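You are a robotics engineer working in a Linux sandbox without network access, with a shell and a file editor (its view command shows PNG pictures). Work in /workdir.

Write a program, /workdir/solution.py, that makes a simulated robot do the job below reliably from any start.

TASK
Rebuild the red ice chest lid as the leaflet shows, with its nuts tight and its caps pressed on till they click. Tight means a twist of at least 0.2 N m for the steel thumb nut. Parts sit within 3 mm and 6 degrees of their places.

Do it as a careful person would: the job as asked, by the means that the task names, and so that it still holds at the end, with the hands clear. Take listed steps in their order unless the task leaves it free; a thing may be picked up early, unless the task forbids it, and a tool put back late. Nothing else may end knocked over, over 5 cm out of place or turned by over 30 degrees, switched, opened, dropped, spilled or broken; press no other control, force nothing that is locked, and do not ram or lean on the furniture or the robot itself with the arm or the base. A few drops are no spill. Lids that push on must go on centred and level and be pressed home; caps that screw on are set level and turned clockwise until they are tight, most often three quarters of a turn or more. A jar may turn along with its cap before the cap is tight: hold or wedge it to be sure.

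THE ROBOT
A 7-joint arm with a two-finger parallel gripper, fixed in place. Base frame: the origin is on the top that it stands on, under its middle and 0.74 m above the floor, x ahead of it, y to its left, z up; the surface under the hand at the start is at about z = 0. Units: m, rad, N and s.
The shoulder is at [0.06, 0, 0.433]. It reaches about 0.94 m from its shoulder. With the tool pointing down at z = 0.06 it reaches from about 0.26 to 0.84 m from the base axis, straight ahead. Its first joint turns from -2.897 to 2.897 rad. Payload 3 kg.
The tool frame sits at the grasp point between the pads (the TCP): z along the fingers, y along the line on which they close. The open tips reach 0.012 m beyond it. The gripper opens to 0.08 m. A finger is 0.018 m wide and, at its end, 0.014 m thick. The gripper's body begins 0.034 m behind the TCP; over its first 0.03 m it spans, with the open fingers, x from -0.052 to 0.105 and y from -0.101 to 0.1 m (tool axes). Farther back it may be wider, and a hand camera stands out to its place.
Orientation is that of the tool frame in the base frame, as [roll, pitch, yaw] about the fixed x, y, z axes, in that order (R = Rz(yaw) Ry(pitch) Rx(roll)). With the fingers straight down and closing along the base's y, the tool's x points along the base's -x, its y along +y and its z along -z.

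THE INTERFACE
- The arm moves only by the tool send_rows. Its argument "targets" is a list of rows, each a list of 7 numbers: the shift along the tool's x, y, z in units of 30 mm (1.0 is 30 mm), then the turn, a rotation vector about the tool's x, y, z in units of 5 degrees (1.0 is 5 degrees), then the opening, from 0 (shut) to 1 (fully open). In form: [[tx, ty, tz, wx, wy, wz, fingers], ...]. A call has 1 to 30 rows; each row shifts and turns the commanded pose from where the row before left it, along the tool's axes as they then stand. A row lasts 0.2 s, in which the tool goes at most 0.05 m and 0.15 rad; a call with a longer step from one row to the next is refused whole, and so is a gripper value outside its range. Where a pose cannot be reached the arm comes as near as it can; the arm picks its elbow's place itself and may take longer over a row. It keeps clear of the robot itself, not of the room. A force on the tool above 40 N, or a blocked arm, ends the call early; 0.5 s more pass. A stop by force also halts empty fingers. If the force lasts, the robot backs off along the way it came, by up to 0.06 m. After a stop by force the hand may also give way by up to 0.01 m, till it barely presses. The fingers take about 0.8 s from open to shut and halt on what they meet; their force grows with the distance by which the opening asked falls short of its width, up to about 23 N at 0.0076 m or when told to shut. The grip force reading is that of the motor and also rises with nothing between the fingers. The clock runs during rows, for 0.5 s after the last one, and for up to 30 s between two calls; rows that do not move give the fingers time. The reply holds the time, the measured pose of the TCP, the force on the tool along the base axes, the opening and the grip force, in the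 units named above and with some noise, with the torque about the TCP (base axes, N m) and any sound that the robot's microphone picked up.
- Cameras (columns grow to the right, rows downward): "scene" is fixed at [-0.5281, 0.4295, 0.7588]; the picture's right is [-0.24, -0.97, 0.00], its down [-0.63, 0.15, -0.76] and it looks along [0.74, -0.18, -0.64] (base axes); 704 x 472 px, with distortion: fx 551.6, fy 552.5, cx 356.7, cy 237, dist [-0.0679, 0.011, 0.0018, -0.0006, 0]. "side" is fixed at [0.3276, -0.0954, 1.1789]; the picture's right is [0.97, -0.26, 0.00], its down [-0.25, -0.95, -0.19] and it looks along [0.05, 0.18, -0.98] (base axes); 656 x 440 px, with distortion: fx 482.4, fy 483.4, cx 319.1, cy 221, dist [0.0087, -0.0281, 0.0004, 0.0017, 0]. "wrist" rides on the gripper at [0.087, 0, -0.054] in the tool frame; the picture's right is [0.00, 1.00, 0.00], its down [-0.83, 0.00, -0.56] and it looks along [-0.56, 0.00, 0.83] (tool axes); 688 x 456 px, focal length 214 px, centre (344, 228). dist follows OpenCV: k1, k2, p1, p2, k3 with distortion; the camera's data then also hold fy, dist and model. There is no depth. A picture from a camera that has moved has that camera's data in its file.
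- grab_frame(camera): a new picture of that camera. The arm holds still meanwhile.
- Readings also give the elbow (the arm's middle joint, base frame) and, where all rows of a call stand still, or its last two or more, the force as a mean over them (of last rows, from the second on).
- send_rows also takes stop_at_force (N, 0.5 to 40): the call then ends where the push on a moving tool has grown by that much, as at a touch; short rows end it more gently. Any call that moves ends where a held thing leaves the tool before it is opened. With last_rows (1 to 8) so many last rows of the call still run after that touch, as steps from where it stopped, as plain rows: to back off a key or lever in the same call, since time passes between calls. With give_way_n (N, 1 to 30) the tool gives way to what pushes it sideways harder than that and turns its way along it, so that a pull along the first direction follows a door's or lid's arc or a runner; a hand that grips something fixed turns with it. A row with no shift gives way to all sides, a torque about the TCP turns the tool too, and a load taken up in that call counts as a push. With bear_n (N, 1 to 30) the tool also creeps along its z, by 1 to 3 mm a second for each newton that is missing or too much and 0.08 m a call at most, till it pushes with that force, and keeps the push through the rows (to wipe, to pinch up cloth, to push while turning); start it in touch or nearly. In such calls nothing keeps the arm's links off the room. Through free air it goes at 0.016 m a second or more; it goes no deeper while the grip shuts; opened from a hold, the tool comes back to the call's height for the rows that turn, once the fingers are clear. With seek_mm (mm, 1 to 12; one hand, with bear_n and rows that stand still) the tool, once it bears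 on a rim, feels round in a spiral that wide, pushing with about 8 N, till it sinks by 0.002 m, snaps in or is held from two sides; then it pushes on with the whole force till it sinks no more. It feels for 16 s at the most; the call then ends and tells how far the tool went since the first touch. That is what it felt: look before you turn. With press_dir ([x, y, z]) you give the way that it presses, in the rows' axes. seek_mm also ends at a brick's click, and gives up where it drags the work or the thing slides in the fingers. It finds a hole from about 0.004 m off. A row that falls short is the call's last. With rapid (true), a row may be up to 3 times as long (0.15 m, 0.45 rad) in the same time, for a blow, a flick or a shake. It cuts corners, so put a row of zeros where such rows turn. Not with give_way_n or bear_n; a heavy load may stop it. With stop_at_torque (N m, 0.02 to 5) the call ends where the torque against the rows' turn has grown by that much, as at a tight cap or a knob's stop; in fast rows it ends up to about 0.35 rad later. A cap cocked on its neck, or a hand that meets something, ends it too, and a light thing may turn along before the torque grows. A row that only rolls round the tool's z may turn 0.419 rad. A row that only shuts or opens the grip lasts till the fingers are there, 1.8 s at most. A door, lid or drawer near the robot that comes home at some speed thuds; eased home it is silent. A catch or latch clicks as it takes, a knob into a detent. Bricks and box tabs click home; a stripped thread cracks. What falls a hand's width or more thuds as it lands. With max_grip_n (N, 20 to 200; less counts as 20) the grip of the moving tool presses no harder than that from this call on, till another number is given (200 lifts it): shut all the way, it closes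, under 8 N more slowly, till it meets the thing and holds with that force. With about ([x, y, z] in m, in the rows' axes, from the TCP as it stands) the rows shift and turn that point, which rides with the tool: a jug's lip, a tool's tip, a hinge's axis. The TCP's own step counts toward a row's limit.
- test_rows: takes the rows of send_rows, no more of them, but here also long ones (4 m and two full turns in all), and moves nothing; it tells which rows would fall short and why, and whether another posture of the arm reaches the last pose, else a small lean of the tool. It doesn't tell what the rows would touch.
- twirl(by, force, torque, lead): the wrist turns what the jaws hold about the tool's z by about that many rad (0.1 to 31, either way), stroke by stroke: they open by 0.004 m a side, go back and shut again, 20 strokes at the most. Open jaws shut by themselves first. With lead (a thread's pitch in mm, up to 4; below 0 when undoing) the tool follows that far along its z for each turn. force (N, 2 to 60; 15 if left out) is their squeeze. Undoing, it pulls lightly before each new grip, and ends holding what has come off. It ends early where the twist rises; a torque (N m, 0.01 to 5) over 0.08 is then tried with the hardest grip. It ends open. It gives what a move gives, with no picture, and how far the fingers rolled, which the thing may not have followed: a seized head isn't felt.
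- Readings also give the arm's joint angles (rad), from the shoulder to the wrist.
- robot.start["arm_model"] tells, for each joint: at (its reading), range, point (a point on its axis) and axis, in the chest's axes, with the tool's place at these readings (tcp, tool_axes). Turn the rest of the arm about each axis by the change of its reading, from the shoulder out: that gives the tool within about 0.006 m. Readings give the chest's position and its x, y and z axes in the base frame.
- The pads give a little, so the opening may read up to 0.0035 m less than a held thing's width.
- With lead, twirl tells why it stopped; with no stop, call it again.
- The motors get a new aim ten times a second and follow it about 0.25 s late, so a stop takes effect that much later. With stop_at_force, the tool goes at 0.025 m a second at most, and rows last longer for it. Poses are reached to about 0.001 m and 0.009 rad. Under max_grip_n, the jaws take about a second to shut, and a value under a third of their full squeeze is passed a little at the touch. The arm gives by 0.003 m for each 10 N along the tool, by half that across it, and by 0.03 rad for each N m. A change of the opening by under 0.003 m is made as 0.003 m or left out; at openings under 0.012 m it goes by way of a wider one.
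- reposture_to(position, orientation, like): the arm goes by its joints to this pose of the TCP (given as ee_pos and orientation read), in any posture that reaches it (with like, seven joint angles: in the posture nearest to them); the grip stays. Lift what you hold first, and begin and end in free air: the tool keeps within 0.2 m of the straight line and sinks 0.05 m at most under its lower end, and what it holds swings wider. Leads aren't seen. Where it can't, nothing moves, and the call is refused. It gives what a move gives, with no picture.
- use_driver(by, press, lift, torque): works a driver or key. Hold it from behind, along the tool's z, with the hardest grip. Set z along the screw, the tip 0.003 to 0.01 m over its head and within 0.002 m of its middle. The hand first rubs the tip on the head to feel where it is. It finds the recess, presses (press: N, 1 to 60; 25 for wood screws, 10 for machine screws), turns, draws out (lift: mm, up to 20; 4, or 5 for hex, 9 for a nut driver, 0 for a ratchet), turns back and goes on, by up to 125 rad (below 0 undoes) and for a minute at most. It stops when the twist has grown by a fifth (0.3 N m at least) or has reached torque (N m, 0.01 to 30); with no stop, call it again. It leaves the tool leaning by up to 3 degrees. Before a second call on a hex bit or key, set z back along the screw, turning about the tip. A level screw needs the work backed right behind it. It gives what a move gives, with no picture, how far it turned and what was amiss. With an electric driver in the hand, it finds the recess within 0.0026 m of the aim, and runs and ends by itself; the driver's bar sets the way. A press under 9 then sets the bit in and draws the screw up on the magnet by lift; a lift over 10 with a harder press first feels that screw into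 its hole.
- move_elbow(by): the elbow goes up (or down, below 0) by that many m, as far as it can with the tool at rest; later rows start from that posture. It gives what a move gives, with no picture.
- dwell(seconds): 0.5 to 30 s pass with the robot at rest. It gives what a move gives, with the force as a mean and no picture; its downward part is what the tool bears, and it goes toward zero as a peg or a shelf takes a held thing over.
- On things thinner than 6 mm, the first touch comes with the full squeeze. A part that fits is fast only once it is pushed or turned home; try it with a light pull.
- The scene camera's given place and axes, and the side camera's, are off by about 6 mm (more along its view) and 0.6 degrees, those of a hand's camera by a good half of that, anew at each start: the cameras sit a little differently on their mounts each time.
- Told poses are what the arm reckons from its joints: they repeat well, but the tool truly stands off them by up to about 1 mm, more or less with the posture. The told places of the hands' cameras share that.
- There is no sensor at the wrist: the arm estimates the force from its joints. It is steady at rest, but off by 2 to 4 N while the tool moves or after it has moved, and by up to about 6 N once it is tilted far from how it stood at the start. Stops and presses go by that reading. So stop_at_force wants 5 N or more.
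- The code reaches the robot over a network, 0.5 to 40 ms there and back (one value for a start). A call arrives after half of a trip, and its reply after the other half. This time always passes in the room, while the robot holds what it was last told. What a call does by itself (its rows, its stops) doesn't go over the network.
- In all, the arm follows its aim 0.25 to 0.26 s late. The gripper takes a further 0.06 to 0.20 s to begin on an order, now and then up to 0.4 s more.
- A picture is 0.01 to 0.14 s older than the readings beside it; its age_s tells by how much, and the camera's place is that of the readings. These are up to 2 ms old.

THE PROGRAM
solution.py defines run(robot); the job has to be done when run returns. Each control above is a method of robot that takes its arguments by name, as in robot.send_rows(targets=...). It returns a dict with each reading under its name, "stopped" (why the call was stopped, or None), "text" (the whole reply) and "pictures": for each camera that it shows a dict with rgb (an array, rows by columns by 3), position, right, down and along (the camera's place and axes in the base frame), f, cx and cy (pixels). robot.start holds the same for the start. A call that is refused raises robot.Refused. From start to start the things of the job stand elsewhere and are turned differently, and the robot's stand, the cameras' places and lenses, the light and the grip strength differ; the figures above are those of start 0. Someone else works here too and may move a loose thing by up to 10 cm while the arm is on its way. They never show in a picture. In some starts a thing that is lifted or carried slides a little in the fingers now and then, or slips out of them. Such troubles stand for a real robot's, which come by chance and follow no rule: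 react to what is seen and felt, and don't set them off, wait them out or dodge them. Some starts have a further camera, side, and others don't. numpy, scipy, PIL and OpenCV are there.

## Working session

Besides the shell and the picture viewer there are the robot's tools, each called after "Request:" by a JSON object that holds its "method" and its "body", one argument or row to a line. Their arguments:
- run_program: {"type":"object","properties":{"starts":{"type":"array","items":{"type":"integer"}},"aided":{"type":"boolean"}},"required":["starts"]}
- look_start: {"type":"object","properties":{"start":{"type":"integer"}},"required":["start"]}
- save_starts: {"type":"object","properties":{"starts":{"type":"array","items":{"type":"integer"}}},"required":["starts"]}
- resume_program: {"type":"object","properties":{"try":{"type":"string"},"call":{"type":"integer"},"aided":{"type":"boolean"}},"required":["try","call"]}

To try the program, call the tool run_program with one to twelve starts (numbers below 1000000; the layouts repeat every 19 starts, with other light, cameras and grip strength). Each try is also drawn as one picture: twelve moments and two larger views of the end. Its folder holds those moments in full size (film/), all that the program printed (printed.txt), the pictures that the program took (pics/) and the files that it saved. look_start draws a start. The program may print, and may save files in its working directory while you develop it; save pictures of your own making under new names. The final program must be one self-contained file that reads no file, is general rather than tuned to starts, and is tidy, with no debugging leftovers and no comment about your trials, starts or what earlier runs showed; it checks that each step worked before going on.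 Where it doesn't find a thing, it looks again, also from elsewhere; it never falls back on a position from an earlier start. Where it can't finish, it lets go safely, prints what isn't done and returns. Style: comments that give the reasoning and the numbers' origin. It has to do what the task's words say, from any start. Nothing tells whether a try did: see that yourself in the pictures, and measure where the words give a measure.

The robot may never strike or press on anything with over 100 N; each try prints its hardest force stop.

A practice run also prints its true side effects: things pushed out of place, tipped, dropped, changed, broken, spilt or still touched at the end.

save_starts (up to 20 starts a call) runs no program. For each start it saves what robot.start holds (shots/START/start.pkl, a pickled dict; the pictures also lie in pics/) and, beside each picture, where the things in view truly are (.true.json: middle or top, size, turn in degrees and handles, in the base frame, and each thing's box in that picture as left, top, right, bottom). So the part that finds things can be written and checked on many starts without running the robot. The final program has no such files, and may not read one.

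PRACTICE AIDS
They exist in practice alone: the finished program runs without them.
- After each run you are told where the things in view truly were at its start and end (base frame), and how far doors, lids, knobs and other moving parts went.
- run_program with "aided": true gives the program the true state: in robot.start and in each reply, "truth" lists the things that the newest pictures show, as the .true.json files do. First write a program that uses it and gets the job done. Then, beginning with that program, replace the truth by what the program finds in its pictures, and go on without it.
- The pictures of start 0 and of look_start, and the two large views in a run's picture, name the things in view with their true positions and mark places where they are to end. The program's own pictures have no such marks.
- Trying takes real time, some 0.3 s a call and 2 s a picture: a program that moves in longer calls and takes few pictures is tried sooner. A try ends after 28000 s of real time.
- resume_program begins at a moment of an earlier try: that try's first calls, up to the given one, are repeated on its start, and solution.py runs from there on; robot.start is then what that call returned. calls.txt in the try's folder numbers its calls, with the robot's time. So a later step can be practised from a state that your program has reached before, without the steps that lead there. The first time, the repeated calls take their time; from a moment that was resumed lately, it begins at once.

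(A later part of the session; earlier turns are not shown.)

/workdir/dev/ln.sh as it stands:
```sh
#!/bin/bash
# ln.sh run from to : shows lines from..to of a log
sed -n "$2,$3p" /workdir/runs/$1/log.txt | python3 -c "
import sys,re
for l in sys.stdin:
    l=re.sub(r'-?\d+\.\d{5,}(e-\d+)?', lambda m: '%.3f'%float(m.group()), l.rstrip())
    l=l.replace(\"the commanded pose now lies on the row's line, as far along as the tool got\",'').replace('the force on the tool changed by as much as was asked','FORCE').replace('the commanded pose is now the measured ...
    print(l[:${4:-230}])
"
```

```bash
cd /workdir; bash dev/ln.sh 022_start1 217 258; echo; bash dev/ln.sh 022_start12 332 362; echo;  bash dev/ln.sh 022_start9 452 474
```

```text
141 t233 rows [0,0,0,0,0,0,0,1] 22 -> [0.4399,-0.4297,0.0294] F [-0.56,-1.32,1.04] T [0.23,-0.08,0.15] op 0.0266 21.3
142 t234 rows [0,0,-50,0,0,0,0,3] -> [0.4398,-0.4299,0.0794] F [-0.9,-1.2,-1.3] T [0.11,-0.09,0.19] op 0.0248 18.8
   inhand [-3.7 -0.4  0.2] yaw -0.9 tilt 0
143 t239 repo [0.301,-0.241,0.121] -> [0.3009,-0.2408,0.1207] F [-0.7,-1.6,-0.2] T [0.22,-0.25,0.16] op 0.0248 19.2 q [-0.78,0.29,0,2.85,0,0,0.78]
   inhand [-2.4 -0.   0.6] yaw -0.3 tilt 0
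144 t240 repo [0.301,-0.241,0.091] -> [0.301,-0.241,0.0909] F [-1.0,0.1,0.7] T [-0.04,-0.15,0.07] op 0.0248 19.0 q [-0.78,0.42,0,2.81,0.01,-0.09,0.77]
   inhand [-3.2 -0.1 -0.2] yaw -0.3 tilt 0
145 grab_frame pic 37
# shell 0.93 100 [0.48 0.3  0.07 1.54] [0.15 0.13 0.13 1.41]
146 t241 rows [0.3,0.4,31.5,0,0,-0.1,0,3] -> [0.3004,-0.2405,0.0592] F [0.4,-0.2,1.7] T [0.11,-0.03,0.2] op 0.0248 19.3
   inhand [-2.7  0.5  0.1] yaw -0.3 tilt 0
147 t243 rows [0,0,18.5,0,0,0,0,7] 6 -> [0.3007,-0.2394,0.0479] F [-1.1,0.4,0.2] T [0.13,-0.1,0.08] op 0.0248 19.3 <<stopped in row 7: FORCE; >>
   inhand [-2.7  0.1 -2.1] yaw -0.4 tilt 5
# down [-0.3   1.11  6.99]
148 t243 rows [0,0,-2.0,0,0,0,0,1] -> [0.3006,-0.2408,0.0501] F [-0.8,-0.1,0.8] T [0,-0.13,0.03] op 0.0248 19.2
   inhand [-3.4  0.3 -2. ] yaw -0.3 tilt 5
149 t244 rows [0,0,9.0,0,0,0,0,3] 10 -> [0.3008,-0.2401,0.0428] F [-0.4,1.1,5.4] T [-0.21,0.06,0.1] op 0.0248 18.8
   inhand [-4.   0.1 -4.2] yaw -0.3 tilt 11
# down [-0.2   0.41  1.89]
# down [-0.2   0.41  1.89]
# down [-0.2   0.41  1.89]
150 t246 rows [0,0,0,0,0,0,47.0,1] -> [0.3009,-0.24,0.0428] F [-0.27,-0.69,0.83] T [0.16,-0.11,0.11] op 0.0466 0.0
   inhand [-3.1  0.9 -3.2] yaw -0.4 tilt 12
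151 t247 rows [0,0,-21.6,0,0,0,47.0,1] -> [0.3011,-0.2401,0.0624] F [-0.5,-0.6,0.6] T [0.02,-0.03,0.07] op 0.0466 0.0
152 t248 rows [0,0,0,0,0,0,20,1] -> [0.3011,-0.2401,0.0624] F [-0.77,-0.44,0.65] T [0.02,-0.1,0.05] op 0.02 0.1
153 t249 rows [-19.7,0,0,0,0,0,20,1] -> [0.3012,-0.2596,0.0628] F [-0.8,-0.3,-0.7] T [-0.02,-0.06,0.09] op 0.02 0.1
154 t250 rows [0,0,14.0,0,0,0,20,7] 6 -> [0.3012,-0.26,0.06] F [-0.7,-1.1,1.5] T [0.12,-0.16,0.07] op 0.02 0.1 <<stopped in row 4: FORCE; >>
# pressed [0.05 0.24 9.5 ]
155 t252 rows [0,0,12.5,0,0,0,20,7] 8.4 -> [0.3012,-0.2599,0.0582] F [-0.8,0.2,3.2] T [-0.03,-0.12,0.07] op 0.02 0.0 <<stopped in row 4: FORCE; >>
# pressed [0.05 0.34 7.7 ]
156 t252 rows [19.7,0,-4.3,0,0,0,20,1] -> [0.3003,-0.2403,0.0622] F [-2.2,-3.2,1.2] T [0.35,-0.28,0.15] op 0.02 0.0
157 t254 rows [0,0,0,0,0,0,47.0,1] -> [0.3005,-0.2405,0.0623] F [-1.7,-1.56,2.04] T [0.15,-0.24,0.08] op 0.047 0.0
158 t254 rows [-0.3,-0.4,-28.4,0,0,0.1,47.0,2] -> [0.3003,-0.2403,0.0907] F [-0.8,-1.6,-0.8] T [0.17,-0.02,0.03] op 0.047 0.1
##  the long foam stands 8 mm off its seat; trying again
159 t256 rows [0,0,0,0,0,0,80,1] -> [0.3004,-0.2403,0.0907] F [-0.76,-1.62,-0.83] T [0.17,-0.02,0.03] op 0.0799 0.0
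160 t259 repo [0.28,-0.26,0.137] -> [0.2801,-0.2605,0.1373] F [0.6,-0.6,-0.4] T [0.11,0.05,0.07] op 0.0799 0.1 q [-0.88,0.22,0,2.87,-0.01,0.05,-0.86]
161 grab_frame pic 38
162 t262 repo [0.158,-0.26,0.092] -> [0.1582,-0.2604,0.0918] F [0,-3.0,0.8] T [0.14,0,0.27] op 0.0799 0.1 q [-1.43,0.39,-0.02,2.78,1.74,0.71,-0.05]
163 grab_frame pic 39
164 t265 repo [0.301,-0.294,0.097] -> [0.3011,-0.2943,0.0962] F [-0.7,-3.3,1.9] T [0.25,-0.11,0.07] op 0.0799 0.0 q [-1.19,0.45,0.23,2.53,0.22,0.47,0.4]
165 grab_frame pic 40
# search [ 0.3  -0.26  0.01] 3 []

197 t284 rows [0,0,0,0,0,0,0,1] 200 -> [0.4813,0.3429,0.0133] F [-1.02,0.02,0.99] T [0,-0.14,0.07] op 0.0476 31.1
198 t286 rows [0,0,-50,0,0,0,0,3] -> [0.4811,0.3427,0.0638] F [-1.1,0.4,-2.3] T [-0.03,-0.17,-0.04] op 0.0476 30.8
   inhand [0.  0.1 0. ] yaw 0.2 tilt 0
199 t290 repo [0.211,0.172,0.119] -> [0.2115,0.1719,0.1198] F [2.6,0,-0.6] T [-0.02,0.16,0.03] op 0.0476 31.1 q [0.4,0.3,0.08,2.86,-2.0,0.02,-0.66]
   inhand [-0.2 -0.1  0. ] yaw 0.2 tilt 0
200 t291 repo [0.211,0.172,0.089] -> [0.2121,0.172,0.0893] F [-0.8,-0.6,1.3] T [-0.04,-0.18,0.02] op 0.0476 31.0 q [0.29,0.44,0.2,2.77,-2.18,0.11,-0.48]
   inhand [ 0.2 -0.  -0.5] yaw -0.2 tilt 0
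201 grab_frame pic 41
# shell 1.0 44 [ 0.1  -0.18  0.13 -4.66] [1.13 0.25 0.19 3.32]
202 t292 rows [0,0.2,29.0,0,0,0.3,0,2] -> [0.212,0.1713,0.06] F [-0.3,-0.6,-0.7] T [0.02,-0.14,0.0] op 0.0476 31.1
   inhand [0.3 0.3 0.2] yaw -0.6 tilt 0
203 t295 rows [0,0,22.5,0,0,0,0,8] 6 -> [0.2115,0.1715,0.0391] F [0.1,-0.2,1.0] T [0.05,0.03,0.06] op 0.0476 31.5 <<stopped in row 8: FORCE; >>
   inhand [-0.2  0.5 -0.7] yaw -0.7 tilt 0
# down [ 0.05 -0.06 -0.2 ]
# down [ 0.05 -0.06 -0.2 ]
# down [ 0.05 -0.06 -0.2 ]
# down [ 0.05 -0.06 -0.2 ]
204 t296 rows [0,0,0,0,0,0,54.0,1] -> [0.2115,0.1715,0.039] F [-0.05,-0.16,0.8] T [0.05,-0.01,0.06] op 0.0536 0.0
   inhand [-0.2  0.5 -0.8] yaw -0.7 tilt 0
205 t296 rows [0,0,-13.9,0,0,0,54.0,1] -> [0.2116,0.1716,0.054] F [-0.7,0.4,-0.5] T [-0.13,-0.12,0.02] op 0.0536 0.0
206 t298 rows [0,0,0,0,0,0,12.0,1] -> [0.2116,0.1717,0.0553] F [0.09,2.72,3.97] T [-0.08,0,0.04] op 0.0122 0.5
207 t298 rows [-0.2,-11.0,0,0,0,0,12.0,1] -> [0.2116,0.1754,0.0556] F [-0.9,0.5,0.1] T [-0.01,-0.26,-0.01] op 0.0152 0.1 <<stops so far: 1,the hardest at 40 N | stopped in row 1: the force on the tool passed its limit at 40 N (the
208 t299 rows [-0.4,-7.1,12.4,-0.1,-0.3,-0.1,12.0,8] 8 -> [0.2114,0.1757,0.0553] F [0.5,0.3,0.1] T [-0.05,-0.08,0.03] op 0.0122 0.1 <<stops so far: 1,the hardest at 40 N | stopped in row 2: FORCE; >>
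# pressed [ 0.06 -6.86  9.3 ]
209 t300 rows [-0.4,-6.9,13.3,-0.1,-0.3,-0.1,12.0,8] 11.2 -> [0.2114,0.1763,0.0554] F [-0.7,-1.3,0.5] T [0.12,-0.29,0.1] op 0.0122 0.1 <<stops so far: 1,the hardest at 40 N | stopped in row 3: FORCE; >>
# pressed [ 0.06 -6.26  9.4 ]
210 t301 rows [-0.1,4.1,2.1,-0.1,-0.3,-0.1,12.0,1] -> [0.2115,0.172,0.0554] F [1.0,2.6,7.0] T [-0.19,-0.12,-0.06] op 0.0122 0.1 <<stops so far: 1,the hardest at 40 N>>
211 t303 rows [0,0,0,0,0,0,54.0,1] -> [0.2116,0.1717,0.0554] F [-0.42,1.43,-1.41] T [-0.1,-0.16,0.04] op 0.0541 0.0 <<stops so far: 1,the hardest at 40 N>>
212 t304 rows [0,-0.2,-36.3,0,0,-0.3,54.0,2] -> [0.2111,0.1723,0.0892] F [1.9,-0.1,-1.4] T [-0.02,0.02,0.08] op 0.0541 0.1 <<stops so far: 1,the hardest at 40 N>>
##  the latch stands 9 mm off its seat; trying again
213 t305 rows [0,0,0,0,0,0,80,1] -> [0.2115,0.1723,0.089] F [1.55,0.48,-1.28] T [-0.04,-0.04,0.1] op 0.08 0.0 <<stops so far: 1,the hardest at 40 N>>

# shell 1.0 42 [-0.54  0.77 -0.25  0.25] [1.31 0.25 0.2  3.58]
298 t479 rows [-0.5,-0.8,29.0,0,0,0,0,2] -> [0.2099,0.1725,0.0607] F [-1.4,0.9,-1.5] T [0.01,0.04,0.17] op 0.0476 29.9 <<stops so far: 1>>
   inhand [0.  0.5 0.6] yaw 0.0 tilt 0
299 t481 rows [0,0,22.5,0,0,0,0,8] 6 -> [0.2101,0.1725,0.0402] F [-2.6,0.3,0.6] T [0,-0.23,0.19] op 0.0476 29.2 <<stops so far: 1 | stopped in row 8: FORCE; >>
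   inhand [-0.2 -0.5  0.1] yaw 0.0 tilt 0
# down [-0.02  0.27  0.6 ]
# down [-0.02  0.27  0.6 ]
# down [-0.02  0.27  0.6 ]
# down [-0.02  0.27  0.6 ]
300 t482 rows [0,0,0,0,0,0,54.0,1] -> [0.2101,0.1725,0.0401] F [-2.77,0.3,1.01] T [-0.01,-0.24,0.19] op 0.0536 0.1 <<stops so far: 1>>
   inhand [-0.2 -0.5 -0. ] yaw 0.0 tilt 0
301 t483 rows [0,0,-12.8,0,0,0,54.0,1] -> [0.2102,0.1726,0.0525] F [-1.4,0.7,-0.6] T [-0.14,-0.22,-0.09] op 0.0536 0.0 <<stops so far: 1>>
302 t488 rows [0,0,0,0,0,0,12.0,1] -> [0.2098,0.1687,0.0529] F [-1.17,-10.45,1.75] T [-0.59,-0.1,-0.02] op 0.0356 30.4 <<stops so far: 1>>
303 t489 rows [0.1,-11.0,0,0,0,0,12.0,1] -> [0.2095,0.1695,0.053] F [-2.2,0.4,-0.1] T [-0.04,-0.17,-0.02] op 0.0455 0.1 <<stops so far: 2,the hardest at 44 N | stopped in row 1: the force on the tool passed its limit at 44 N (the 
304 t490 rows [0.7,-13.9,9.6,1.7,0.1,0,12.0,9] 8 -> [0.2094,0.1759,0.0533] F [-3.4,24.0,-1.9] T [0.13,-0.31,-0.02] op 0.0153 11.8 <<stops so far: 2,the hardest at 44 N | stopped in row 2: FORCE; >>
# pressed [-0.81 -7.33  7.3 ]
305 t491 rows [0.5,-9.8,8.0,1.7,0.1,0,12.0,7] 11.2 -> [0.2096,0.1779,0.0533] F [-2.5,6.7,0.3] T [-0.05,-0.31,-0.08] op 0.0134 2.2 <<stops so far: 2,the hardest at 44 N | stopped in row 3: FORCE; >>
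# pressed [-0.61 -5.33  7.3 ]
306 t492 rows [0.4,2.4,-3.6,1.7,0.1,0,12.0,1] -> [0.2101,0.174,0.056] F [-2.0,0.3,0.3] T [-0.06,-0.12,0.06] op 0.0125 0.1 <<stops so far: 2,the hardest at 44 N>>
307 t493 rows [0,0,0,0,0,0,54.0,1] -> [0.2101,0.1738,0.057] F [-1.95,0.79,0.71] T [-0.05,-0.12,0.06] op 0.0543 0.0 <<stops so far: 2,the hardest at 44 N>>
308 t494 rows [0.5,0.8,-36.6,0,0,0,54.0,2] -> [0.2104,0.1732,0.0936] F [-1.2,0.3,-1.5] T [-0.1,-0.01,-0.02] op 0.0543 0.1 <<stops so far: 2,the hardest at 44 N>>
##  the latch stands 7 mm off its seat; trying again
309 t495 rows [0,0,0,0,0,0,80,1] -> [0.2105,0.1732,0.0935] F [-1.28,0.21,-1.61] T [-0.08,-0.02,-0.02] op 0.08 0.1 <<stops so far: 2,the hardest at 44 N>>
```

```bash
cd /workdir; for s in 2 11 15 7; do echo "=========== $s"; for n in $(grep -n "left the tool\|slipped" runs/022_start$s/log.txt | grep -v "##  the arm" | cut -d: -f1); do bash dev/ln.sh 022_start$s $((n-9)) $((n+2)) 200; echo ---; done; done
```

```text
=========== 2
216 t323 rows [0,0,0,0,0,0,38.0,1] -> [0.3703,-0.1911,0.1101] F [1.17,0.55,1.22] T [-0.09,0.23,0.2] op 0.0377 0.0
217 t325 repo [0.538,-0.271,0.096] -> [0.5384,-0.2709,0.096] F [-0.1,0.1,-1.0] T [0.06,0.12,-0.12] op 0.0377 0.1 q [-0.51,0.64,0,2.16,0.01,0.34,0.26]
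218 grab_frame pic 47
# inspect [('nut',0.59,57),('cap',0.29,15)] [0.97 0.63 0.  ]
219 t326 rows [-0.2,1.1,40,0,0,0,38.0,2] -> [0.5394,-0.2702,0.056] F [1.0,-0.1,0.5] T [0.03,0.07,0.08] op 0.0377 0.1
220 t328 rows [0,0,35.0,0,0,0,38.0,2] 6 -> [0.5392,-0.2697,0.0212] F [0.4,-1.0,0.4] T [0.17,0.21,0.17] op 0.0377 0.0
221 t329 rows [0,0,0,0,0,0,0,1] 200 -> [0.5391,-0.2697,0.021] F [0.35,-0.93,0.32] T [0.15,0.21,0.17] op 0.0241 24.1
222 t331 rows [0,0,-50,0,0,0,0,3] -> [0.5395,-0.2705,0.0717] F [0.4,0.5,0.3] T [0.13,-0.01,0.07] op 0.0241 25.0
   inhand [ 1.  -0.   0.7] yaw -88.9 tilt 0
223 t332 repo [0.434,0.044,0.111] -> [0.5167,-0.0619,0.094] F [-10.1,30.9,6.0] T [-2.32,-0.68,0.22] op 0.0 19.4 q [-0.2,0.52,0.05,2.46,-0.04,0.16,0.35] <<stopped: the held thing left the tool; >>
   inhand [-116.9  -60.4   71.7] yaw -24.4 tilt 0
##  the arm was stopped on its way: the held thing left the tool; ; trying again
---
=========== 11
296 t466 rows [0,0,0,0,0,0,38.0,1] -> [0.3719,-0.1912,0.1103] F [0.6,1.03,-0.23] T [0.09,-0.03,-0.06] op 0.0377 0.0
297 t468 repo [0.566,-0.228,0.096] -> [0.5659,-0.2283,0.0955] F [-0.5,0.1,0.5] T [-0.1,-0.18,-0.14] op 0.0377 0.0 q [-0.42,0.65,-0.01,2.14,0.02,0.35,0.34]
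298 grab_frame pic 51
# inspect [('nut',0.64,62),('cap',0.27,14)] [-0.81 -0.76  0.  ]
299 t469 rows [0,-1.1,40,0,0,0,38.0,2] -> [0.5649,-0.2286,0.0564] F [0.6,0,0.8] T [0.05,0.02,-0.02] op 0.0377 0.1
300 t471 rows [0,0,35.0,0,0,0,38.0,2] 6 -> [0.5651,-0.2289,0.0208] F [0.9,1.3,2.3] T [-0.07,0.01,0.0] op 0.0377 0.1
301 t472 rows [0,0,0,0,0,0,0,1] 200 -> [0.5652,-0.229,0.021] F [0.96,1.22,2.58] T [-0.09,0.02,0.0] op 0.0234 39.4
302 t473 rows [0,0,-50,0,0,0,0,3] -> [0.5642,-0.2288,0.0708] F [0.9,0.9,0.0] T [0.08,0.02,-0.14] op 0.0234 39.0
   inhand [ 0.6 -1.  -0.2] yaw 44.9 tilt 0
303 t475 repo [0.554,-0.079,0.111] -> [0.5533,-0.0784,0.1109] F [0.8,1.1,0.3] T [-0.05,0.01,-0.17] op 0.0 30.0 q [-0.17,0.52,0,2.35,-0.04,0.26,0.42] <<stopped: the held thing left the tool; >>
   inhand [ 26.3 -19.5  57.7] yaw 78.1 tilt 138
##  the arm was stopped on its way: the held thing left the tool; ; trying again
---
311 t495 rows [0,0,0,0,0,0,38.0,1] -> [0.5545,-0.0767,0.1029] F [0.63,0.69,0.96] T [0.13,0.01,-0.1] op 0.0377 0.1
312 t497 repo [0.748,-0.113,0.096] -> [0.7478,-0.1132,0.0962] F [-1.4,0.3,0.7] T [-0.03,-0.16,-0.12] op 0.0377 0.1 q [-0.17,0.95,0.01,1.52,-0.01,0.68,1.14]
313 grab_frame pic 55
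# inspect [('nut',0.6,58),('cap',0.25,13)] [-1.24  1.6   0.  ]
314 t498 rows [1.9,-0.8,40,0,0,0,38.0,2] -> [0.7469,-0.1119,0.0562] F [0.4,0.3,1.6] T [0.06,-0.09,-0.04] op 0.0377 0.1
315 t500 rows [0,0,35.0,0,0,0,38.0,2] 6 -> [0.7465,-0.1117,0.021] F [-0.1,0.7,1.7] T [-0.02,0.02,0.1] op 0.0377 0.0
316 t501 rows [0,0,0,0,0,0,0,1] 200 -> [0.7466,-0.1116,0.0211] F [0.01,0.82,1.86] T [-0.03,0,0.1] op 0.0239 38.9
317 t502 rows [0,0,-50,0,0,0,0,3] -> [0.7465,-0.1114,0.0709] F [-0.8,0.1,-0.3] T [0.04,-0.15,-0.12] op 0.0239 39.0
   inhand [ 0.6 -0.4 -0.2] yaw 24.8 tilt 0
318 t505 repo [0.553,-0.079,0.111] -> [0.6437,-0.0939,0.0951] F [0.2,0,0.6] T [0.05,-0.03,-0.08] op 0.0 30.5 q [-0.14,0.71,-0.01,2.01,0.03,0.41,1.14] <<stopped: the held thing left the tool; >>
   inhand [-31.6  51.1  74.6] yaw 47.7 tilt 180
##  the arm was stopped on its way: the held thing left the tool; ; trying again
---
=========== 15
444 t700 rows [0,0,0,0,0,0,38.0,1] -> [0.3678,-0.1899,0.1095] F [0.04,-0.86,-2.1] T [0.2,0.14,0.26] op 0.0378 0.1
445 t702 repo [0.597,-0.311,0.096] -> [0.5979,-0.3111,0.0961] F [-0.3,0.5,-0.8] T [-0.31,-0.04,0.08] op 0.0378 0.1 q [-0.5,0.77,-0.02,1.88,0.02,0.5,0.26]
446 grab_frame pic 63
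# inspect [('nut',0.59,57),('cap',0.35,18)] [ 0.31 -0.24  0.  ]
447 t703 rows [-0.4,0.1,40,0,0,0,38.0,2] -> [0.598,-0.3112,0.0568] F [-2.2,0,1.3] T [-0.07,-0.26,0.12] op 0.0378 0.0
448 t705 rows [0,0,35.0,0,0,0,38.0,2] 6 -> [0.5979,-0.3106,0.0207] F [0.9,-0.2,2.4] T [0.04,0.11,0.26] op 0.0378 0.0
449 t706 rows [0,0,0,0,0,0,0,1] 200 -> [0.5978,-0.3106,0.0206] F [0.9,-0.21,2.34] T [0.04,0.12,0.26] op 0.0242 38.0
450 t708 rows [0,0,-50,0,0,0,0,3] -> [0.5977,-0.3107,0.0707] F [0.4,-0.4,-1.2] T [-0.03,0.11,0.03] op 0.0242 38.2
   inhand [ 1.2 -0.   0.1] yaw 0.2 tilt 0
451 t710 repo [0.383,-0.126,0.11] -> [0.506,-0.2151,0.0876] F [0.1,-2.5,-0.6] T [0.21,-0.02,0.09] op 0.0 29.5 q [-0.45,0.58,0,2.34,0,0.21,0.21] <<stopped: the held thing left the tool; >>
   inhand [  4.  -97.5  63.6] yaw 31.8 tilt 62
##  the arm was stopped on its way: the held thing left the tool; ; trying again
---
520 grab_frame pic 89
# inspect [('cap',0.35,18),('nut',0.48,47)] [-2.78 -0.73  0.  ]
521 t848 rows [0,0,0,0,0,0,38.0,1] -> [0.4346,-0.2748,0.0962] F [-0.61,-0.15,-0.23] T [0,0.04,0.11] op 0.0374 0.1
522 t848 repo [0.432,-0.275,0.096] -> [0.4323,-0.2751,0.0962] F [-1.8,-0.2,-0.3] T [-0.01,-0.12,0.1] op 0.0374 0.1 q [-0.64,0.52,0,2.45,0.01,0.17,-0.64]
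523 grab_frame pic 90
# inspect [('nut',0.54,52)] [-0.35  0.75  0.  ]
524 t849 rows [0.4,0.7,40,0,0,0,38.0,2] -> [0.4321,-0.2741,0.0558] F [-0.9,1.5,-2.0] T [-0.17,0.01,0.22] op 0.0374 0.0
525 t851 rows [0,0,35.0,0,0,0,38.0,2] 6 -> [0.4321,-0.2745,0.0211] F [-1.9,0,-1.4] T [-0.09,-0.12,0.16] op 0.0374 0.1
526 t852 rows [0,0,0,0,0,0,0,1] 200 -> [0.4321,-0.2745,0.0209] F [-1.96,-0.28,-1.03] T [-0.05,-0.12,0.14] op 0.0242 38.1
527 t853 rows [0,0,-50,0,0,0,0,3] -> [0.4322,-0.2745,0.0709] F [-2.2,-0.8,-1.0] T [0.04,-0.15,0.01] op 0.0 29.8 <<stopped in row 3: the held thing left the tool; >>
   inhand [-0.9 -5.6 47. ] yaw -45.8 tilt 66
##  the nut slipped out of the fingers; trying again
---
521 t848 rows [0,0,0,0,0,0,38.0,1] -> [0.4346,-0.2748,0.0962] F [-0.61,-0.15,-0.23] T [0,0.04,0.11] op 0.0374 0.1
522 t848 repo [0.432,-0.275,0.096] -> [0.4323,-0.2751,0.0962] F [-1.8,-0.2,-0.3] T [-0.01,-0.12,0.1] op 0.0374 0.1 q [-0.64,0.52,0,2.45,0.01,0.17,-0.64]
523 grab_frame pic 90
# inspect [('nut',0.54,52)] [-0.35  0.75  0.  ]
524 t849 rows [0.4,0.7,40,0,0,0,38.0,2] -> [0.4321,-0.2741,0.0558] F [-0.9,1.5,-2.0] T [-0.17,0.01,0.22] op 0.0374 0.0
525 t851 rows [0,0,35.0,0,0,0,38.0,2] 6 -> [0.4321,-0.2745,0.0211] F [-1.9,0,-1.4] T [-0.09,-0.12,0.16] op 0.0374 0.1
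526 t852 rows [0,0,0,0,0,0,0,1] 200 -> [0.4321,-0.2745,0.0209] F [-1.96,-0.28,-1.03] T [-0.05,-0.12,0.14] op 0.0242 38.1
527 t853 rows [0,0,-50,0,0,0,0,3] -> [0.4322,-0.2745,0.0709] F [-2.2,-0.8,-1.0] T [0.04,-0.15,0.01] op 0.0 29.8 <<stopped in row 3: the held thing left the tool; >>
   inhand [-0.9 -5.6 47. ] yaw -45.8 tilt 66
##  the nut slipped out of the fingers; trying again
528 t855 rows [0,0,0,0,0,0,80,1] -> [0.4322,-0.2745,0.0708] F [-2.26,-0.8,-0.9] T [0.03,-0.15,0.0] op 0.08 0.1
529 t857 repo [0.422,-0.293,0.138] -> [0.4224,-0.2924,0.1382] F [-1.5,0,-2.1] T [0.04,-0.04,-0.01] op 0.08 0.1 q [-0.7,0.39,0.01,2.48,-0.02,0.26,-1.71]
---
=========== 7
   inhand [-0.5  0.7 12.4] yaw -0.4 tilt 0
776 grab_frame pic 191
# shell 0.0 0 [0. 0. 0. 0.] [ 2.5   2.5   0.5  17.45]
777 t987 rows [0,0,0,0,0,0,0,1] -> [0.1054,-0.3994,0.1053] F [-0.94,1.21,-2.28] T [-0.07,-0.11,0.14] op 0.0173 35.0 <<stops so far: 2,the hardest at 40 N>>
   inhand [-0.6  0.7 12.5] yaw -0.4 tilt 0
778 t990 repo [0.076,-0.452,0.141] -> [0.0757,-0.4513,0.141] F [0,0.3,-1.6] T [0.02,0.05,-0.15] op 0.0173 35.0 q [-1.75,0.43,0.16,2.32,0.14,0.71,-2.76] <<stops so far: 2,the hardest at 40 N>>
   inhand [-0.4  0.4 12.9] yaw -0.5 tilt 20
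779 grab_frame pic 192
780 repo {'position': [0.136,-0.347,0.171],'like': [-0.672,0.289,-0.253,2.803,1.281,-0.262,-0.104],'orientation': [3.142,0.349,1.047]} REFUSED it found no way there; nothing moved
781 t998 rows [-20,-25.1,-18.6,37.1,-5.8,176.7,0,28] -> [0.1418,-0.3544,0.1653] F [0.2,1.0,-2.7] T [-0.26,0.03,0.13] op 0.0 27.9 <<stops so far: 2,the hardest at 40 N | stopped in row 27: the held thi
   inhand [ 9.   0.4 94.8] yaw 7.7 tilt 6
##  the arm was stopped on its way: stopped in row 27: the held thing left the tool; ; trying again
---
```

```bash
cd /workdir; for s in 3 5; do echo "=========== $s"; grep -n "#\|REFUSED\|<<stop[^s]\|limit" runs/022_start$s/log.txt | grep -v "hardship\|study\|# down" | cut -c1-330 | awk '/can be reached/{c++} c<3' | tail -42; done
```

```text
=========== 3
48:# survey 13 [('liner', [-0.285, 0.201], 0.7), ('short foam', [-0.208, 0.419], 0.89), ('long foam', [0.36, 0.506], 0.87), ('short foam', [0.042, 0.427], 0.76), ('short foam', [0.158, 0.444], 0.62), ('hinge', [0.339, 0.244], 0.84), ('hinge', [0.463, 0.202], 0.81), ('latch', [0.255, 0.256], 0.64), ('cap', [0.303, 0.072], 0.79), 
56:# site [ 0.42 -0.05] -90.00000000000001
75:# inspect [('hinge', 0.89, 178), ('hinge', 0.34, 72), ('latch', 0.3, 56), ('latch', 0.54, 103)] [-0.26 -0.61  0.  ]
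79:# last look 0.8 133 [-0.21  0.06  0.  ]
89:54 t128 send_rows [0.0, 0.0, 0.0, 0.0, 0.0, 0.0, 56.0, 1] -> [0.428, 0.4208, 0.0124] F [-1.67, -0.72, 6.37] T [0.26, -0.16, -0.03] op 0.056 0.0 <<stops so far: 1, the hardest at 40 N | stopped in row 1: the force on the tool passed its limit at 40 N (the readings are from after the stop); the commanded pose is now the measure
95:# inspect [('hinge', 0.92, 183), ('hinge', 0.31, 64), ('latch', 0.29, 54), ('latch', 0.57, 109)] [-0.1  -1.16  0.  ]
99:# last look 0.74 125 [-0.13  0.31  0.  ]
115:# inspect [('cap', 0.79, 41), ('nut', 0.27, 26)] [0.68 0.95 0.  ]
121:76 reposture_to {'position': [0.36914837587712707, 0.00032644934055352487, 0.07060023914626906], 'like': [0.000858042504948684, 0.5015806202802026, 0.00010466266725075807, 2.859568922017352, -1.1918948677083594e-05, -0.2196323351965144, -1.5686836043749621], 'orientation': [-3.141592653588824, -3.2435646035722243e-07, -1.571
134:# inspect [('cap', 0.96, 50), ('nut', 0.32, 31)] [ 0.63 -0.19  0.  ]
154:# inspect [('short foam', 0.81, 50), ('long foam', 0.66, 53)] [0.05 0.62 0.  ]
158:# last look 0.59 40 [0.49 0.47 0.  ]
175:##  no shell can be reached; trying again
187:# search [0.01 0.26 0.  ] 3 []
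188:##  no shell can be reached; trying again
198:# search [0.01 0.26 0.  ] 3 []
=========== 5
55:# survey 14 [('liner', [-0.01, 0.311], 0.78), ('long foam', [0.264, 0.306], 0.87), ('short foam', [0.196, 0.419], 0.87), ('long foam', [0.377, 0.25], 0.82), ('short foam', [0.31, -0.005], 0.81), ('hinge', [0.439, -0.175], 0.79), ('latch', [0.443, 0.137], 0.76), ('hinge', [0.292, -0.097], 0.56), ('nut', [0.372, 0.092], 0.82), 
63:# site [0.42 0.16] 89.99999999999999
85:# inspect [('cap', 0.9, 47), ('nut', 0.41, 40)] [0.49 0.2  0.  ]
95:62 t148 send_rows [-0.1, 0.0, 16.0, -0.0, 0.0, -0.0, 0.0, 6] 6 -> [0.4272, 0.0316, 0.0214] F [-0.1, 0.2, 0.0] T [-0.19, 0.05, 0.27] op 0.0166 41.9 <<stopped in row 6: the force on the tool changed by as much as was asked; the commanded pose now lies on the row's line, as far along as the tool got>>
103:# inspect [('nut', 0.74, 73), ('cap', 0.29, 15)] [1.32 0.96 0.  ]
113:74 t163 send_rows [-0.0, -0.0, 16.0, -0.0, 0.0, -0.0, 0.0, 6] 6 -> [0.3432, -0.1376, 0.0206] F [-1.4, 2.1, 0.7] T [-0.21, 0.0, -0.15] op 0.0234 41.7 <<stopped in row 6: the force on the tool changed by as much as was asked; the commanded pose now lies on the row's line, as far along as the tool got>>
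122:# inspect [('long foam', 0.97, 93), ('short foam', 0.76, 59)] [ 1.57 -0.77  0.  ]
126:# last look 1.0 96 [0.27 0.12 0.  ]
136:89 t188 send_rows [0.1, -0.0, 16.0, 0.0, 0.0, 0.0, 0.0, 6] 6 -> [0.2587, -0.2246, 0.03] F [-0.3, -1.9, 0.1] T [0.12, -0.22, 0.09] op 0.0247 19.9 <<stopped in row 6: the force on the tool changed by as much as was asked; the commanded pose now lies on the row's line, as far along as the tool got>>
141:##  no shell can be reached; trying again
150:# search [0.19 0.18 0.  ] 3 []
151:##  no shell can be reached; trying again
159:# search [0.19 0.18 0.  ] 3 []
```

```bash
cd /workdir; for s in 13; do echo "=========== $s"; grep -n "#\|REFUSED\|<<stop[^s]\|limit" runs/022_start$s/log.txt | grep -v "hardship\|study\|# down\|# turns" | cut -c1-230 | awk '/not found again/{c++} c<2' | tail -62; done
```

```text
=========== 13
473:# verify hinge 0.77 151 [ 1.61 -0.04] -0.38047056337923274
474:# TRUTH hinge leaf [0.52 8.44 6.  ] -45.0 0 [0.026, 0.038]
475:# ===== hinge cpu 106
480:# inspect [('hinge', 0.78, 175), ('hinge', 0.37, 79), ('latch', 0.36, 74), ('latch', 0.54, 117)] [-2.94 -1.56  0.  ]
498:# search [ 0.87 -0.08  0.  ] 3 [('hinge', [0.871, -0.103], 0.8)]
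502:# inspect [('hinge', 0.85, 175), ('hinge', 0.38, 75), ('latch', 0.28, 51), ('latch', 0.45, 85)] [ 0.27 -1.55  0.  ]
506:# last look 0.85 156 [-0.15  0.11  0.  ]
517:# shell 1.0 41 [ 0.52 -0.05  0.35 -1.12] [0.31 0.41 0.33 2.99]
532:# pressed [ 0.45 -0.13  0.28]
537:# verify hinge 0.78 159 [1.52 1.59] -0.17524846078297926
538:# TRUTH hinge leaf [ 0.93 10.18  6.  ] -45.0 0 [0.026, 0.038]
539:# ===== latch cpu 117
543:# inspect [('latch', 0.81, 127), ('hinge', 0.39, 75), ('hinge', 0.48, 84), ('latch', 0.4, 68)] [ 0.39 -0.26  0.  ]
547:# last look 0.75 125 [-0.59 -0.36  0.  ]
558:# shell 1.0 96 [ 1.14 -0.45  0.13  0.12] [0.13 0.13 0.09 1.22]
573:# pressed [ 0.36 -0.77  0.31]
578:# verify latch 0.7 133 [1.71 0.27] -0.08709246589538559
579:# TRUTH latch catch [  1.43 -10.99   8.  ] -45.0 0 [0.026, 0.041]
580:# ===== nut cpu 120
586:# inspect [('nut', 0.59, 57), ('cap', 0.35, 18)] [2.28 0.36 0.  ]
595:# shell 0.99 71 [ 0.09 -0.65 -0.1  -0.71] [0.26 0.2  0.25 2.2 ]
606:# room -270.0 20.000000000000007
823:# pressed [-0.63  0.29  0.39]
832:# follow 0.78 171 [-0.54  0.63] -0.9726338209551636
833:# verify nut 0.69 103 [-0.05 -0.95] 3.9859091283861585e-16
834:# TRUTH steel thumb nut [-0.2 -0.7  9. ] 30.0 0 [0.034, 0.052]
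835:# ===== nut cpu 125
839:# inspect [('nut', 0.53, 51), ('cap', 0.21, 11)] [ 2.7  -1.55  0.  ]
848:# shell 0.98 58 [-0.34 -0.21 -0.56  0.04] [0.26 0.49 0.2  2.96]
859:# room -215.0 75.00000000000001
946:# pressed [ 0.22 -0.08  0.4 ]
954:# follow 0.75 164 [ 0.57 -0.55] 0.11297594682319358
955:# verify nut 0.54 108 [ 0.02 -0.38] -9.070311602273449e-17
956:# TRUTH steel thumb nut [-0.17  0.08  9.  ] -45.0 0 [0.034, 0.052]
957:# ===== nut cpu 128
962:# inspect [('nut', 0.6, 58), ('cap', 0.29, 15)] [-1.82  0.03  0.  ]
973:# shell 1.0 41 [ 0.22 -0.16  0.99 -2.85] [0.37 0.23 0.25 3.1 ]
984:# room -200.0 90.00000000000001
1086:# pressed [0.16 0.36 0.4 ]
1094:# follow 0.74 164 [-0.26  0.72] -0.3270706338852548
1095:# verify nut 0.44 86 [ 0.38 -0.07] 1.2574423888158859e-14
1100:# verify nut 0.54 91 [ 0.35 -0.58] 1.2574423888158859e-14
1101:# TRUTH steel thumb nut [ 0.37 -0.49  9.  ] -158.0 0 [0.034, 0.052]
1102:# ===== liner cpu 131
1106:# inspect [('liner', 0.79, 135)] [-1.83 -3.85  0.  ]
1111:# last look 0.81 65 [-0.15 -0.21  0.  ]
1120:# shell 0.0 0 [0. 0. 0. 0.] [ 2.5   2.5   0.5  17.45]
1131:# follow 1.0 8 [-0.75 -0.53] -0.016850435695777214
1132:# follow 1.0 8 [-0.77 -0.59] -0.035772193615280404
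1143:# follow 0.14 5 [   6.01 -125.73] -20.93123872518937
1144:# follow 0.2 13 [ 94.73 -66.97] 81.74572522930775
1145:# follow 0.21 6 [-348.69 -283.14] 46.64473750548061
1146:##  the shell was not found again; trying again
1159:# inspect [('liner', 0.72, 95)] [-1.31  0.82  0.  ]
1164:# last look 0.81 69 [ 1.88 -2.02  0.  ]
1173:# shell 0.0 0 [0. 0. 0. 0.] [ 2.5   2.5   0.5  17.45]
1179:849 reposture_to {'position': [0.4914895527656584, -0.041184634618221964, 0.14136634603797027], 'like': [-0.3606304269701343, 0.41249919592386464, 0.28845252223885165, 2.370671398174031, -0.474742505473925, 0.728428490791996,
1185:# follow 1.0 9 [ 0.22 -0.28] -0.3589902364468583
1186:# follow 1.0 9 [ 0.22 -0.25] -0.3788782300677538
1195:# follow 0.11 6 [ 80.39 -88.63] 79.40017757617639
1196:# follow 0.33 29 [-150.93  342.43] -69.14187418158073
1197:# follow 0.25 6 [  19.12 -108.43] -15.592615445380025
```

```bash
cd /workdir; for s in 7; do echo "=========== $s"; grep -n "#\|REFUSED\|limit" runs/022_start$s/log.txt | grep -v "hardship\|study\|# down" | cut -c1-200 | awk '/not where it was/{c++} c<1' | grep -v "turns [0-4]" | tail -120; done
```

```text
=========== 7
728:# turned 0.93 37 -0.5258579933169386
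731:# turned 0.93 38 -0.5811702206914069
734:# turned 0.92 34 -0.5441765234046734
737:# turned 0.95 37 -0.5605452529329444
740:# turned 0.95 41 -0.6261182890476508
743:# turned 0.98 43 -0.5934722918758443
744:# turns 5.64 0
750:# turned 1.0 31 -0.30220835544189556
753:# turned 0.94 33 -0.36566871040484034
756:# turned 0.93 40 -0.42275166831122507
759:# turned 0.94 46 -0.4326277954925733
762:# turned 0.98 51 -0.39633498240713383
765:# turned 1.0 57 -0.39076393607693233
768:# turned 1.0 51 -0.5018404119832556
771:# turned 1.0 47 -0.3901293439551978
774:# turned 0.94 44 -0.36621809214545975
777:# turned 1.0 40 -0.3834890661589777
780:# turned 1.0 54 -0.41143220584701334
783:# turned 0.96 51 -0.4307098886780175
786:# turned 0.95 40 -0.4624992979187577
789:# turned 1.0 23 -0.673878777287671
792:# turned 1.0 19 -0.697166689672075
795:# turned 0.97 28 -0.7089761655908636
798:# turned 1.0 35 -0.9202914987109002
801:# turned 0.97 36 -1.0844397450549002
804:# turned 1.0 35 -1.2386553624203986
807:# turned 1.0 36 -1.3081424189739839
808:# turns 6.19 1
814:# turned 0.97 37 -0.9354151002535491
817:# turned 0.91 31 -1.2182690115068462
818:# turns 6.24 2
824:# turned 0.92 35 -1.192630017262162
827:# turned 0.91 31 -1.2595756244484513
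830:# turned 0.98 40 -1.7195958630386206
833:# turned 0.94 46 -1.8272642742279148
836:# turned 0.98 50 -1.7516974924445603
839:# turned 1.0 56 -1.699179859292692
842:# turned 1.0 57 -1.7308066361771197
845:# turned 1.0 47 -1.6976549498522122
846:# turns 6.46 3
852:# turned 0.93 39 -1.7265044290604985
855:# turned 0.91 31 -1.7356532062829153
858:# turned 0.89 33 -6.494418943603618
859:# turns 6.55 0
866:# pressed [-0.11  0.05  0.3 ]
874:# follow 0.88 184 [-0.54  0.01] -0.30985424073816004
875:# verify nut 0.6 126 [ 0.05 -0.77] 4.2053300682894936e-16
876:# TRUTH steel thumb nut [ 1.08 -0.66  9.  ] -34.0 0 [0.034, 0.052]
877:# ===== nut cpu 65
881:# inspect [('nut', 0.61, 60), ('cap', 0.31, 16)] [ 0.44 -1.3   0.  ]
890:# shell 0.98 88 [-0.04  0.44  0.09 -0.14] [0.2  0.17 0.17 1.59]
901:# room -200.0 90.00000000000001
938:# turned 0.92 77 -1.0492697775968458
941:# turned 0.95 78 -1.1660981077756336
944:# turned 0.95 71 -1.1968795917210981
947:# turned 0.96 68 -1.162975053898992
950:# turned 0.96 50 -1.3316878534080023
953:# turned 1.0 44 -1.3297578636048222
956:# turned 1.0 32 -1.2163831393951046
959:# turned 1.0 32 -1.28532383095726
962:# turned 1.0 33 -1.252362454477492
963:# turns 5.64 0
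969:# turned 0.96 43 -1.2333271055040769
972:# turned 0.98 46 -1.2130895857059647
975:# turned 0.98 45 -1.2183409372437604
978:# turned 0.98 45 -1.2628562672256942
981:# turned 0.98 45 -1.2172511128813677
984:# turned 0.98 42 -1.2276653998122076
987:# turned 0.98 40 -1.1874521514642844
990:# turned 1.0 21 -1.2877797673642641
993:# turned 0.95 21 -1.2601640281914925
996:# turned 0.96 24 -1.308821768552544
999:# turned 0.94 34 -1.3657067204391458
1002:# turned 1.0 36 -1.3506432144529799
1005:# turned 1.0 32 -1.5574835248812657
1008:# turned 1.0 34 -1.5404385980972632
1011:# turned 1.0 31 -1.5193817632309694
1014:# turned 0.93 41 -1.3093546373971874
1017:# turned 0.98 45 -1.4317601451516235
1020:# turned 0.92 61 -3.0460835650475775
1021:# turns 6.14 0
1028:# pressed [0.25 0.36 0.3 ]
1036:# follow 0.89 187 [0.09 0.45] 0.013589983912863247
1037:# verify nut 0.71 143 [ 0.06 -0.12] -1.5027760722242766e-15
1038:# TRUTH steel thumb nut [0.08 0.31 9.  ] 18.0 0 [0.034, 0.052]
1039:# ===== liner cpu 69
1045:# inspect [('liner', 0.81, 119)] [-0.55  0.67  0.  ]
1049:# last look 0.52 45 [ 0.1  -0.18  0.  ]
1062:# shell 0.0 0 [0. 0. 0. 0.] [ 2.5   2.5   0.5  17.45]
1068:694 reposture_to {'position': [0.1355211078737456, -0.34706179997827574, 0.17115913324777732], 'like': [-0.6719662303449442, 0.2885497541601418, -0.25254221024548074, 2.8033727948594453, 1.281304
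1074:# follow 1.0 23 [-0.6  -0.11] -0.21959086478878947
1075:# follow 1.0 23 [-0.6 -0.1] -0.22259545945564715
1086:# follow 0.32 37 [  59.77 -214.59] 18.172131677629686
1087:# follow 0.38 25 [  77.87 -150.39] -70.89837061535586
1088:# follow 0.25 18 [ 177.28 -110.98] -67.82386892308601
1089:##  the shell was not found again; trying again
1102:# inspect [('liner', 0.78, 119)] [-0.09  1.26  0.  ]
1106:# last look 0.6 55 [ 3.05 -1.42  0.  ]
1111:# inspect [('liner', 0.8, 122)] [0.04 0.04 0.  ]
1122:# shell 0.0 0 [0. 0. 0. 0.] [ 2.5   2.5   0.5  17.45]
1128:729 reposture_to {'position': [0.1355211078737456, -0.34706179997827574, 0.17115913324777732], 'like': [-0.6719662303449442, 0.2885497541601418, -0.25254221024548074, 2.8033727948594453, 1.281304
1134:# follow 1.0 25 [-0.23 -1.3 ] -0.36589792505965235
1135:# follow 0.96 25 [-0.23  0.76] -0.3685612423392738
1146:# follow 0.29 21 [ 178.27 -110.62] -68.52171807096961
1147:# follow 0.41 28 [  80.28 -152.89] -71.81637780579386
1148:# follow 0.31 35 [  59.97 -214.55] 18.183636517704617
1149:##  the shell was not found again; trying again
1162:# inspect [('liner', 0.73, 108)] [0.19 0.4  0.  ]
1165:749 t947 send_rows [0.0, 0.0, 0.0, 0.0, 0.0, 0.0, 0.0, 1] 200 -> [0.4467, -0.4284, 0.0293] F [-1.0, 0.15, 2.64] T [-0.14, -0.12, 0.02] op 0.0219 0.1 <<stops so far: 1, the hardest at 40 N | stopp
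1167:##  the fingers closed to 22 mm on the liner; trying again
1176:# search [ 0.45 -0.43  0.  ] 3 [('liner', [0.445, -0.427], 0.85)]
1180:# inspect [('liner', 0.67, 89)] [ 1.57 -0.32  0.  ]
1185:# last look 0.58 52 [ 2.68 -1.68  0.  ]
1190:# inspect [('liner', 0.61, 86)] [ 1.34 -0.64  0.  ]
1193:772 t979 send_rows [0.0, 0.0, 0.0, 0.0, 0.0, 0.0, 0.0, 1] 200 -> [0.4473, -0.4279, 0.0293] F [-1.62, 1.5, 2.75] T [0.26, 0.12, 0.07] op 0.0177 35.2 <<stops so far: 2, the hardest at 40 N | stoppe
1201:# shell 0.0 0 [0. 0. 0. 0.] [ 2.5   2.5   0.5  17.45]
1207:780 reposture_to {'position': [0.1355211078737456, -0.34706179997827574, 0.17115913324777732], 'like': [-0.6719662303449442, 0.2885497541601418, -0.25254221024548074, 2.8033727948594453, 1.281304
1210:##  the arm was stopped on its way: stopped in row 27: the held thing left the tool; the commanded pose is now the measured one; trying again
1220:# search [ 0.14 -0.36  0.14] 3 [('liner', [0.136, -0.248], 0.44)]
1224:# inspect [('liner', 0.19, 25)] [-6.12 -3.82  0.  ]
```

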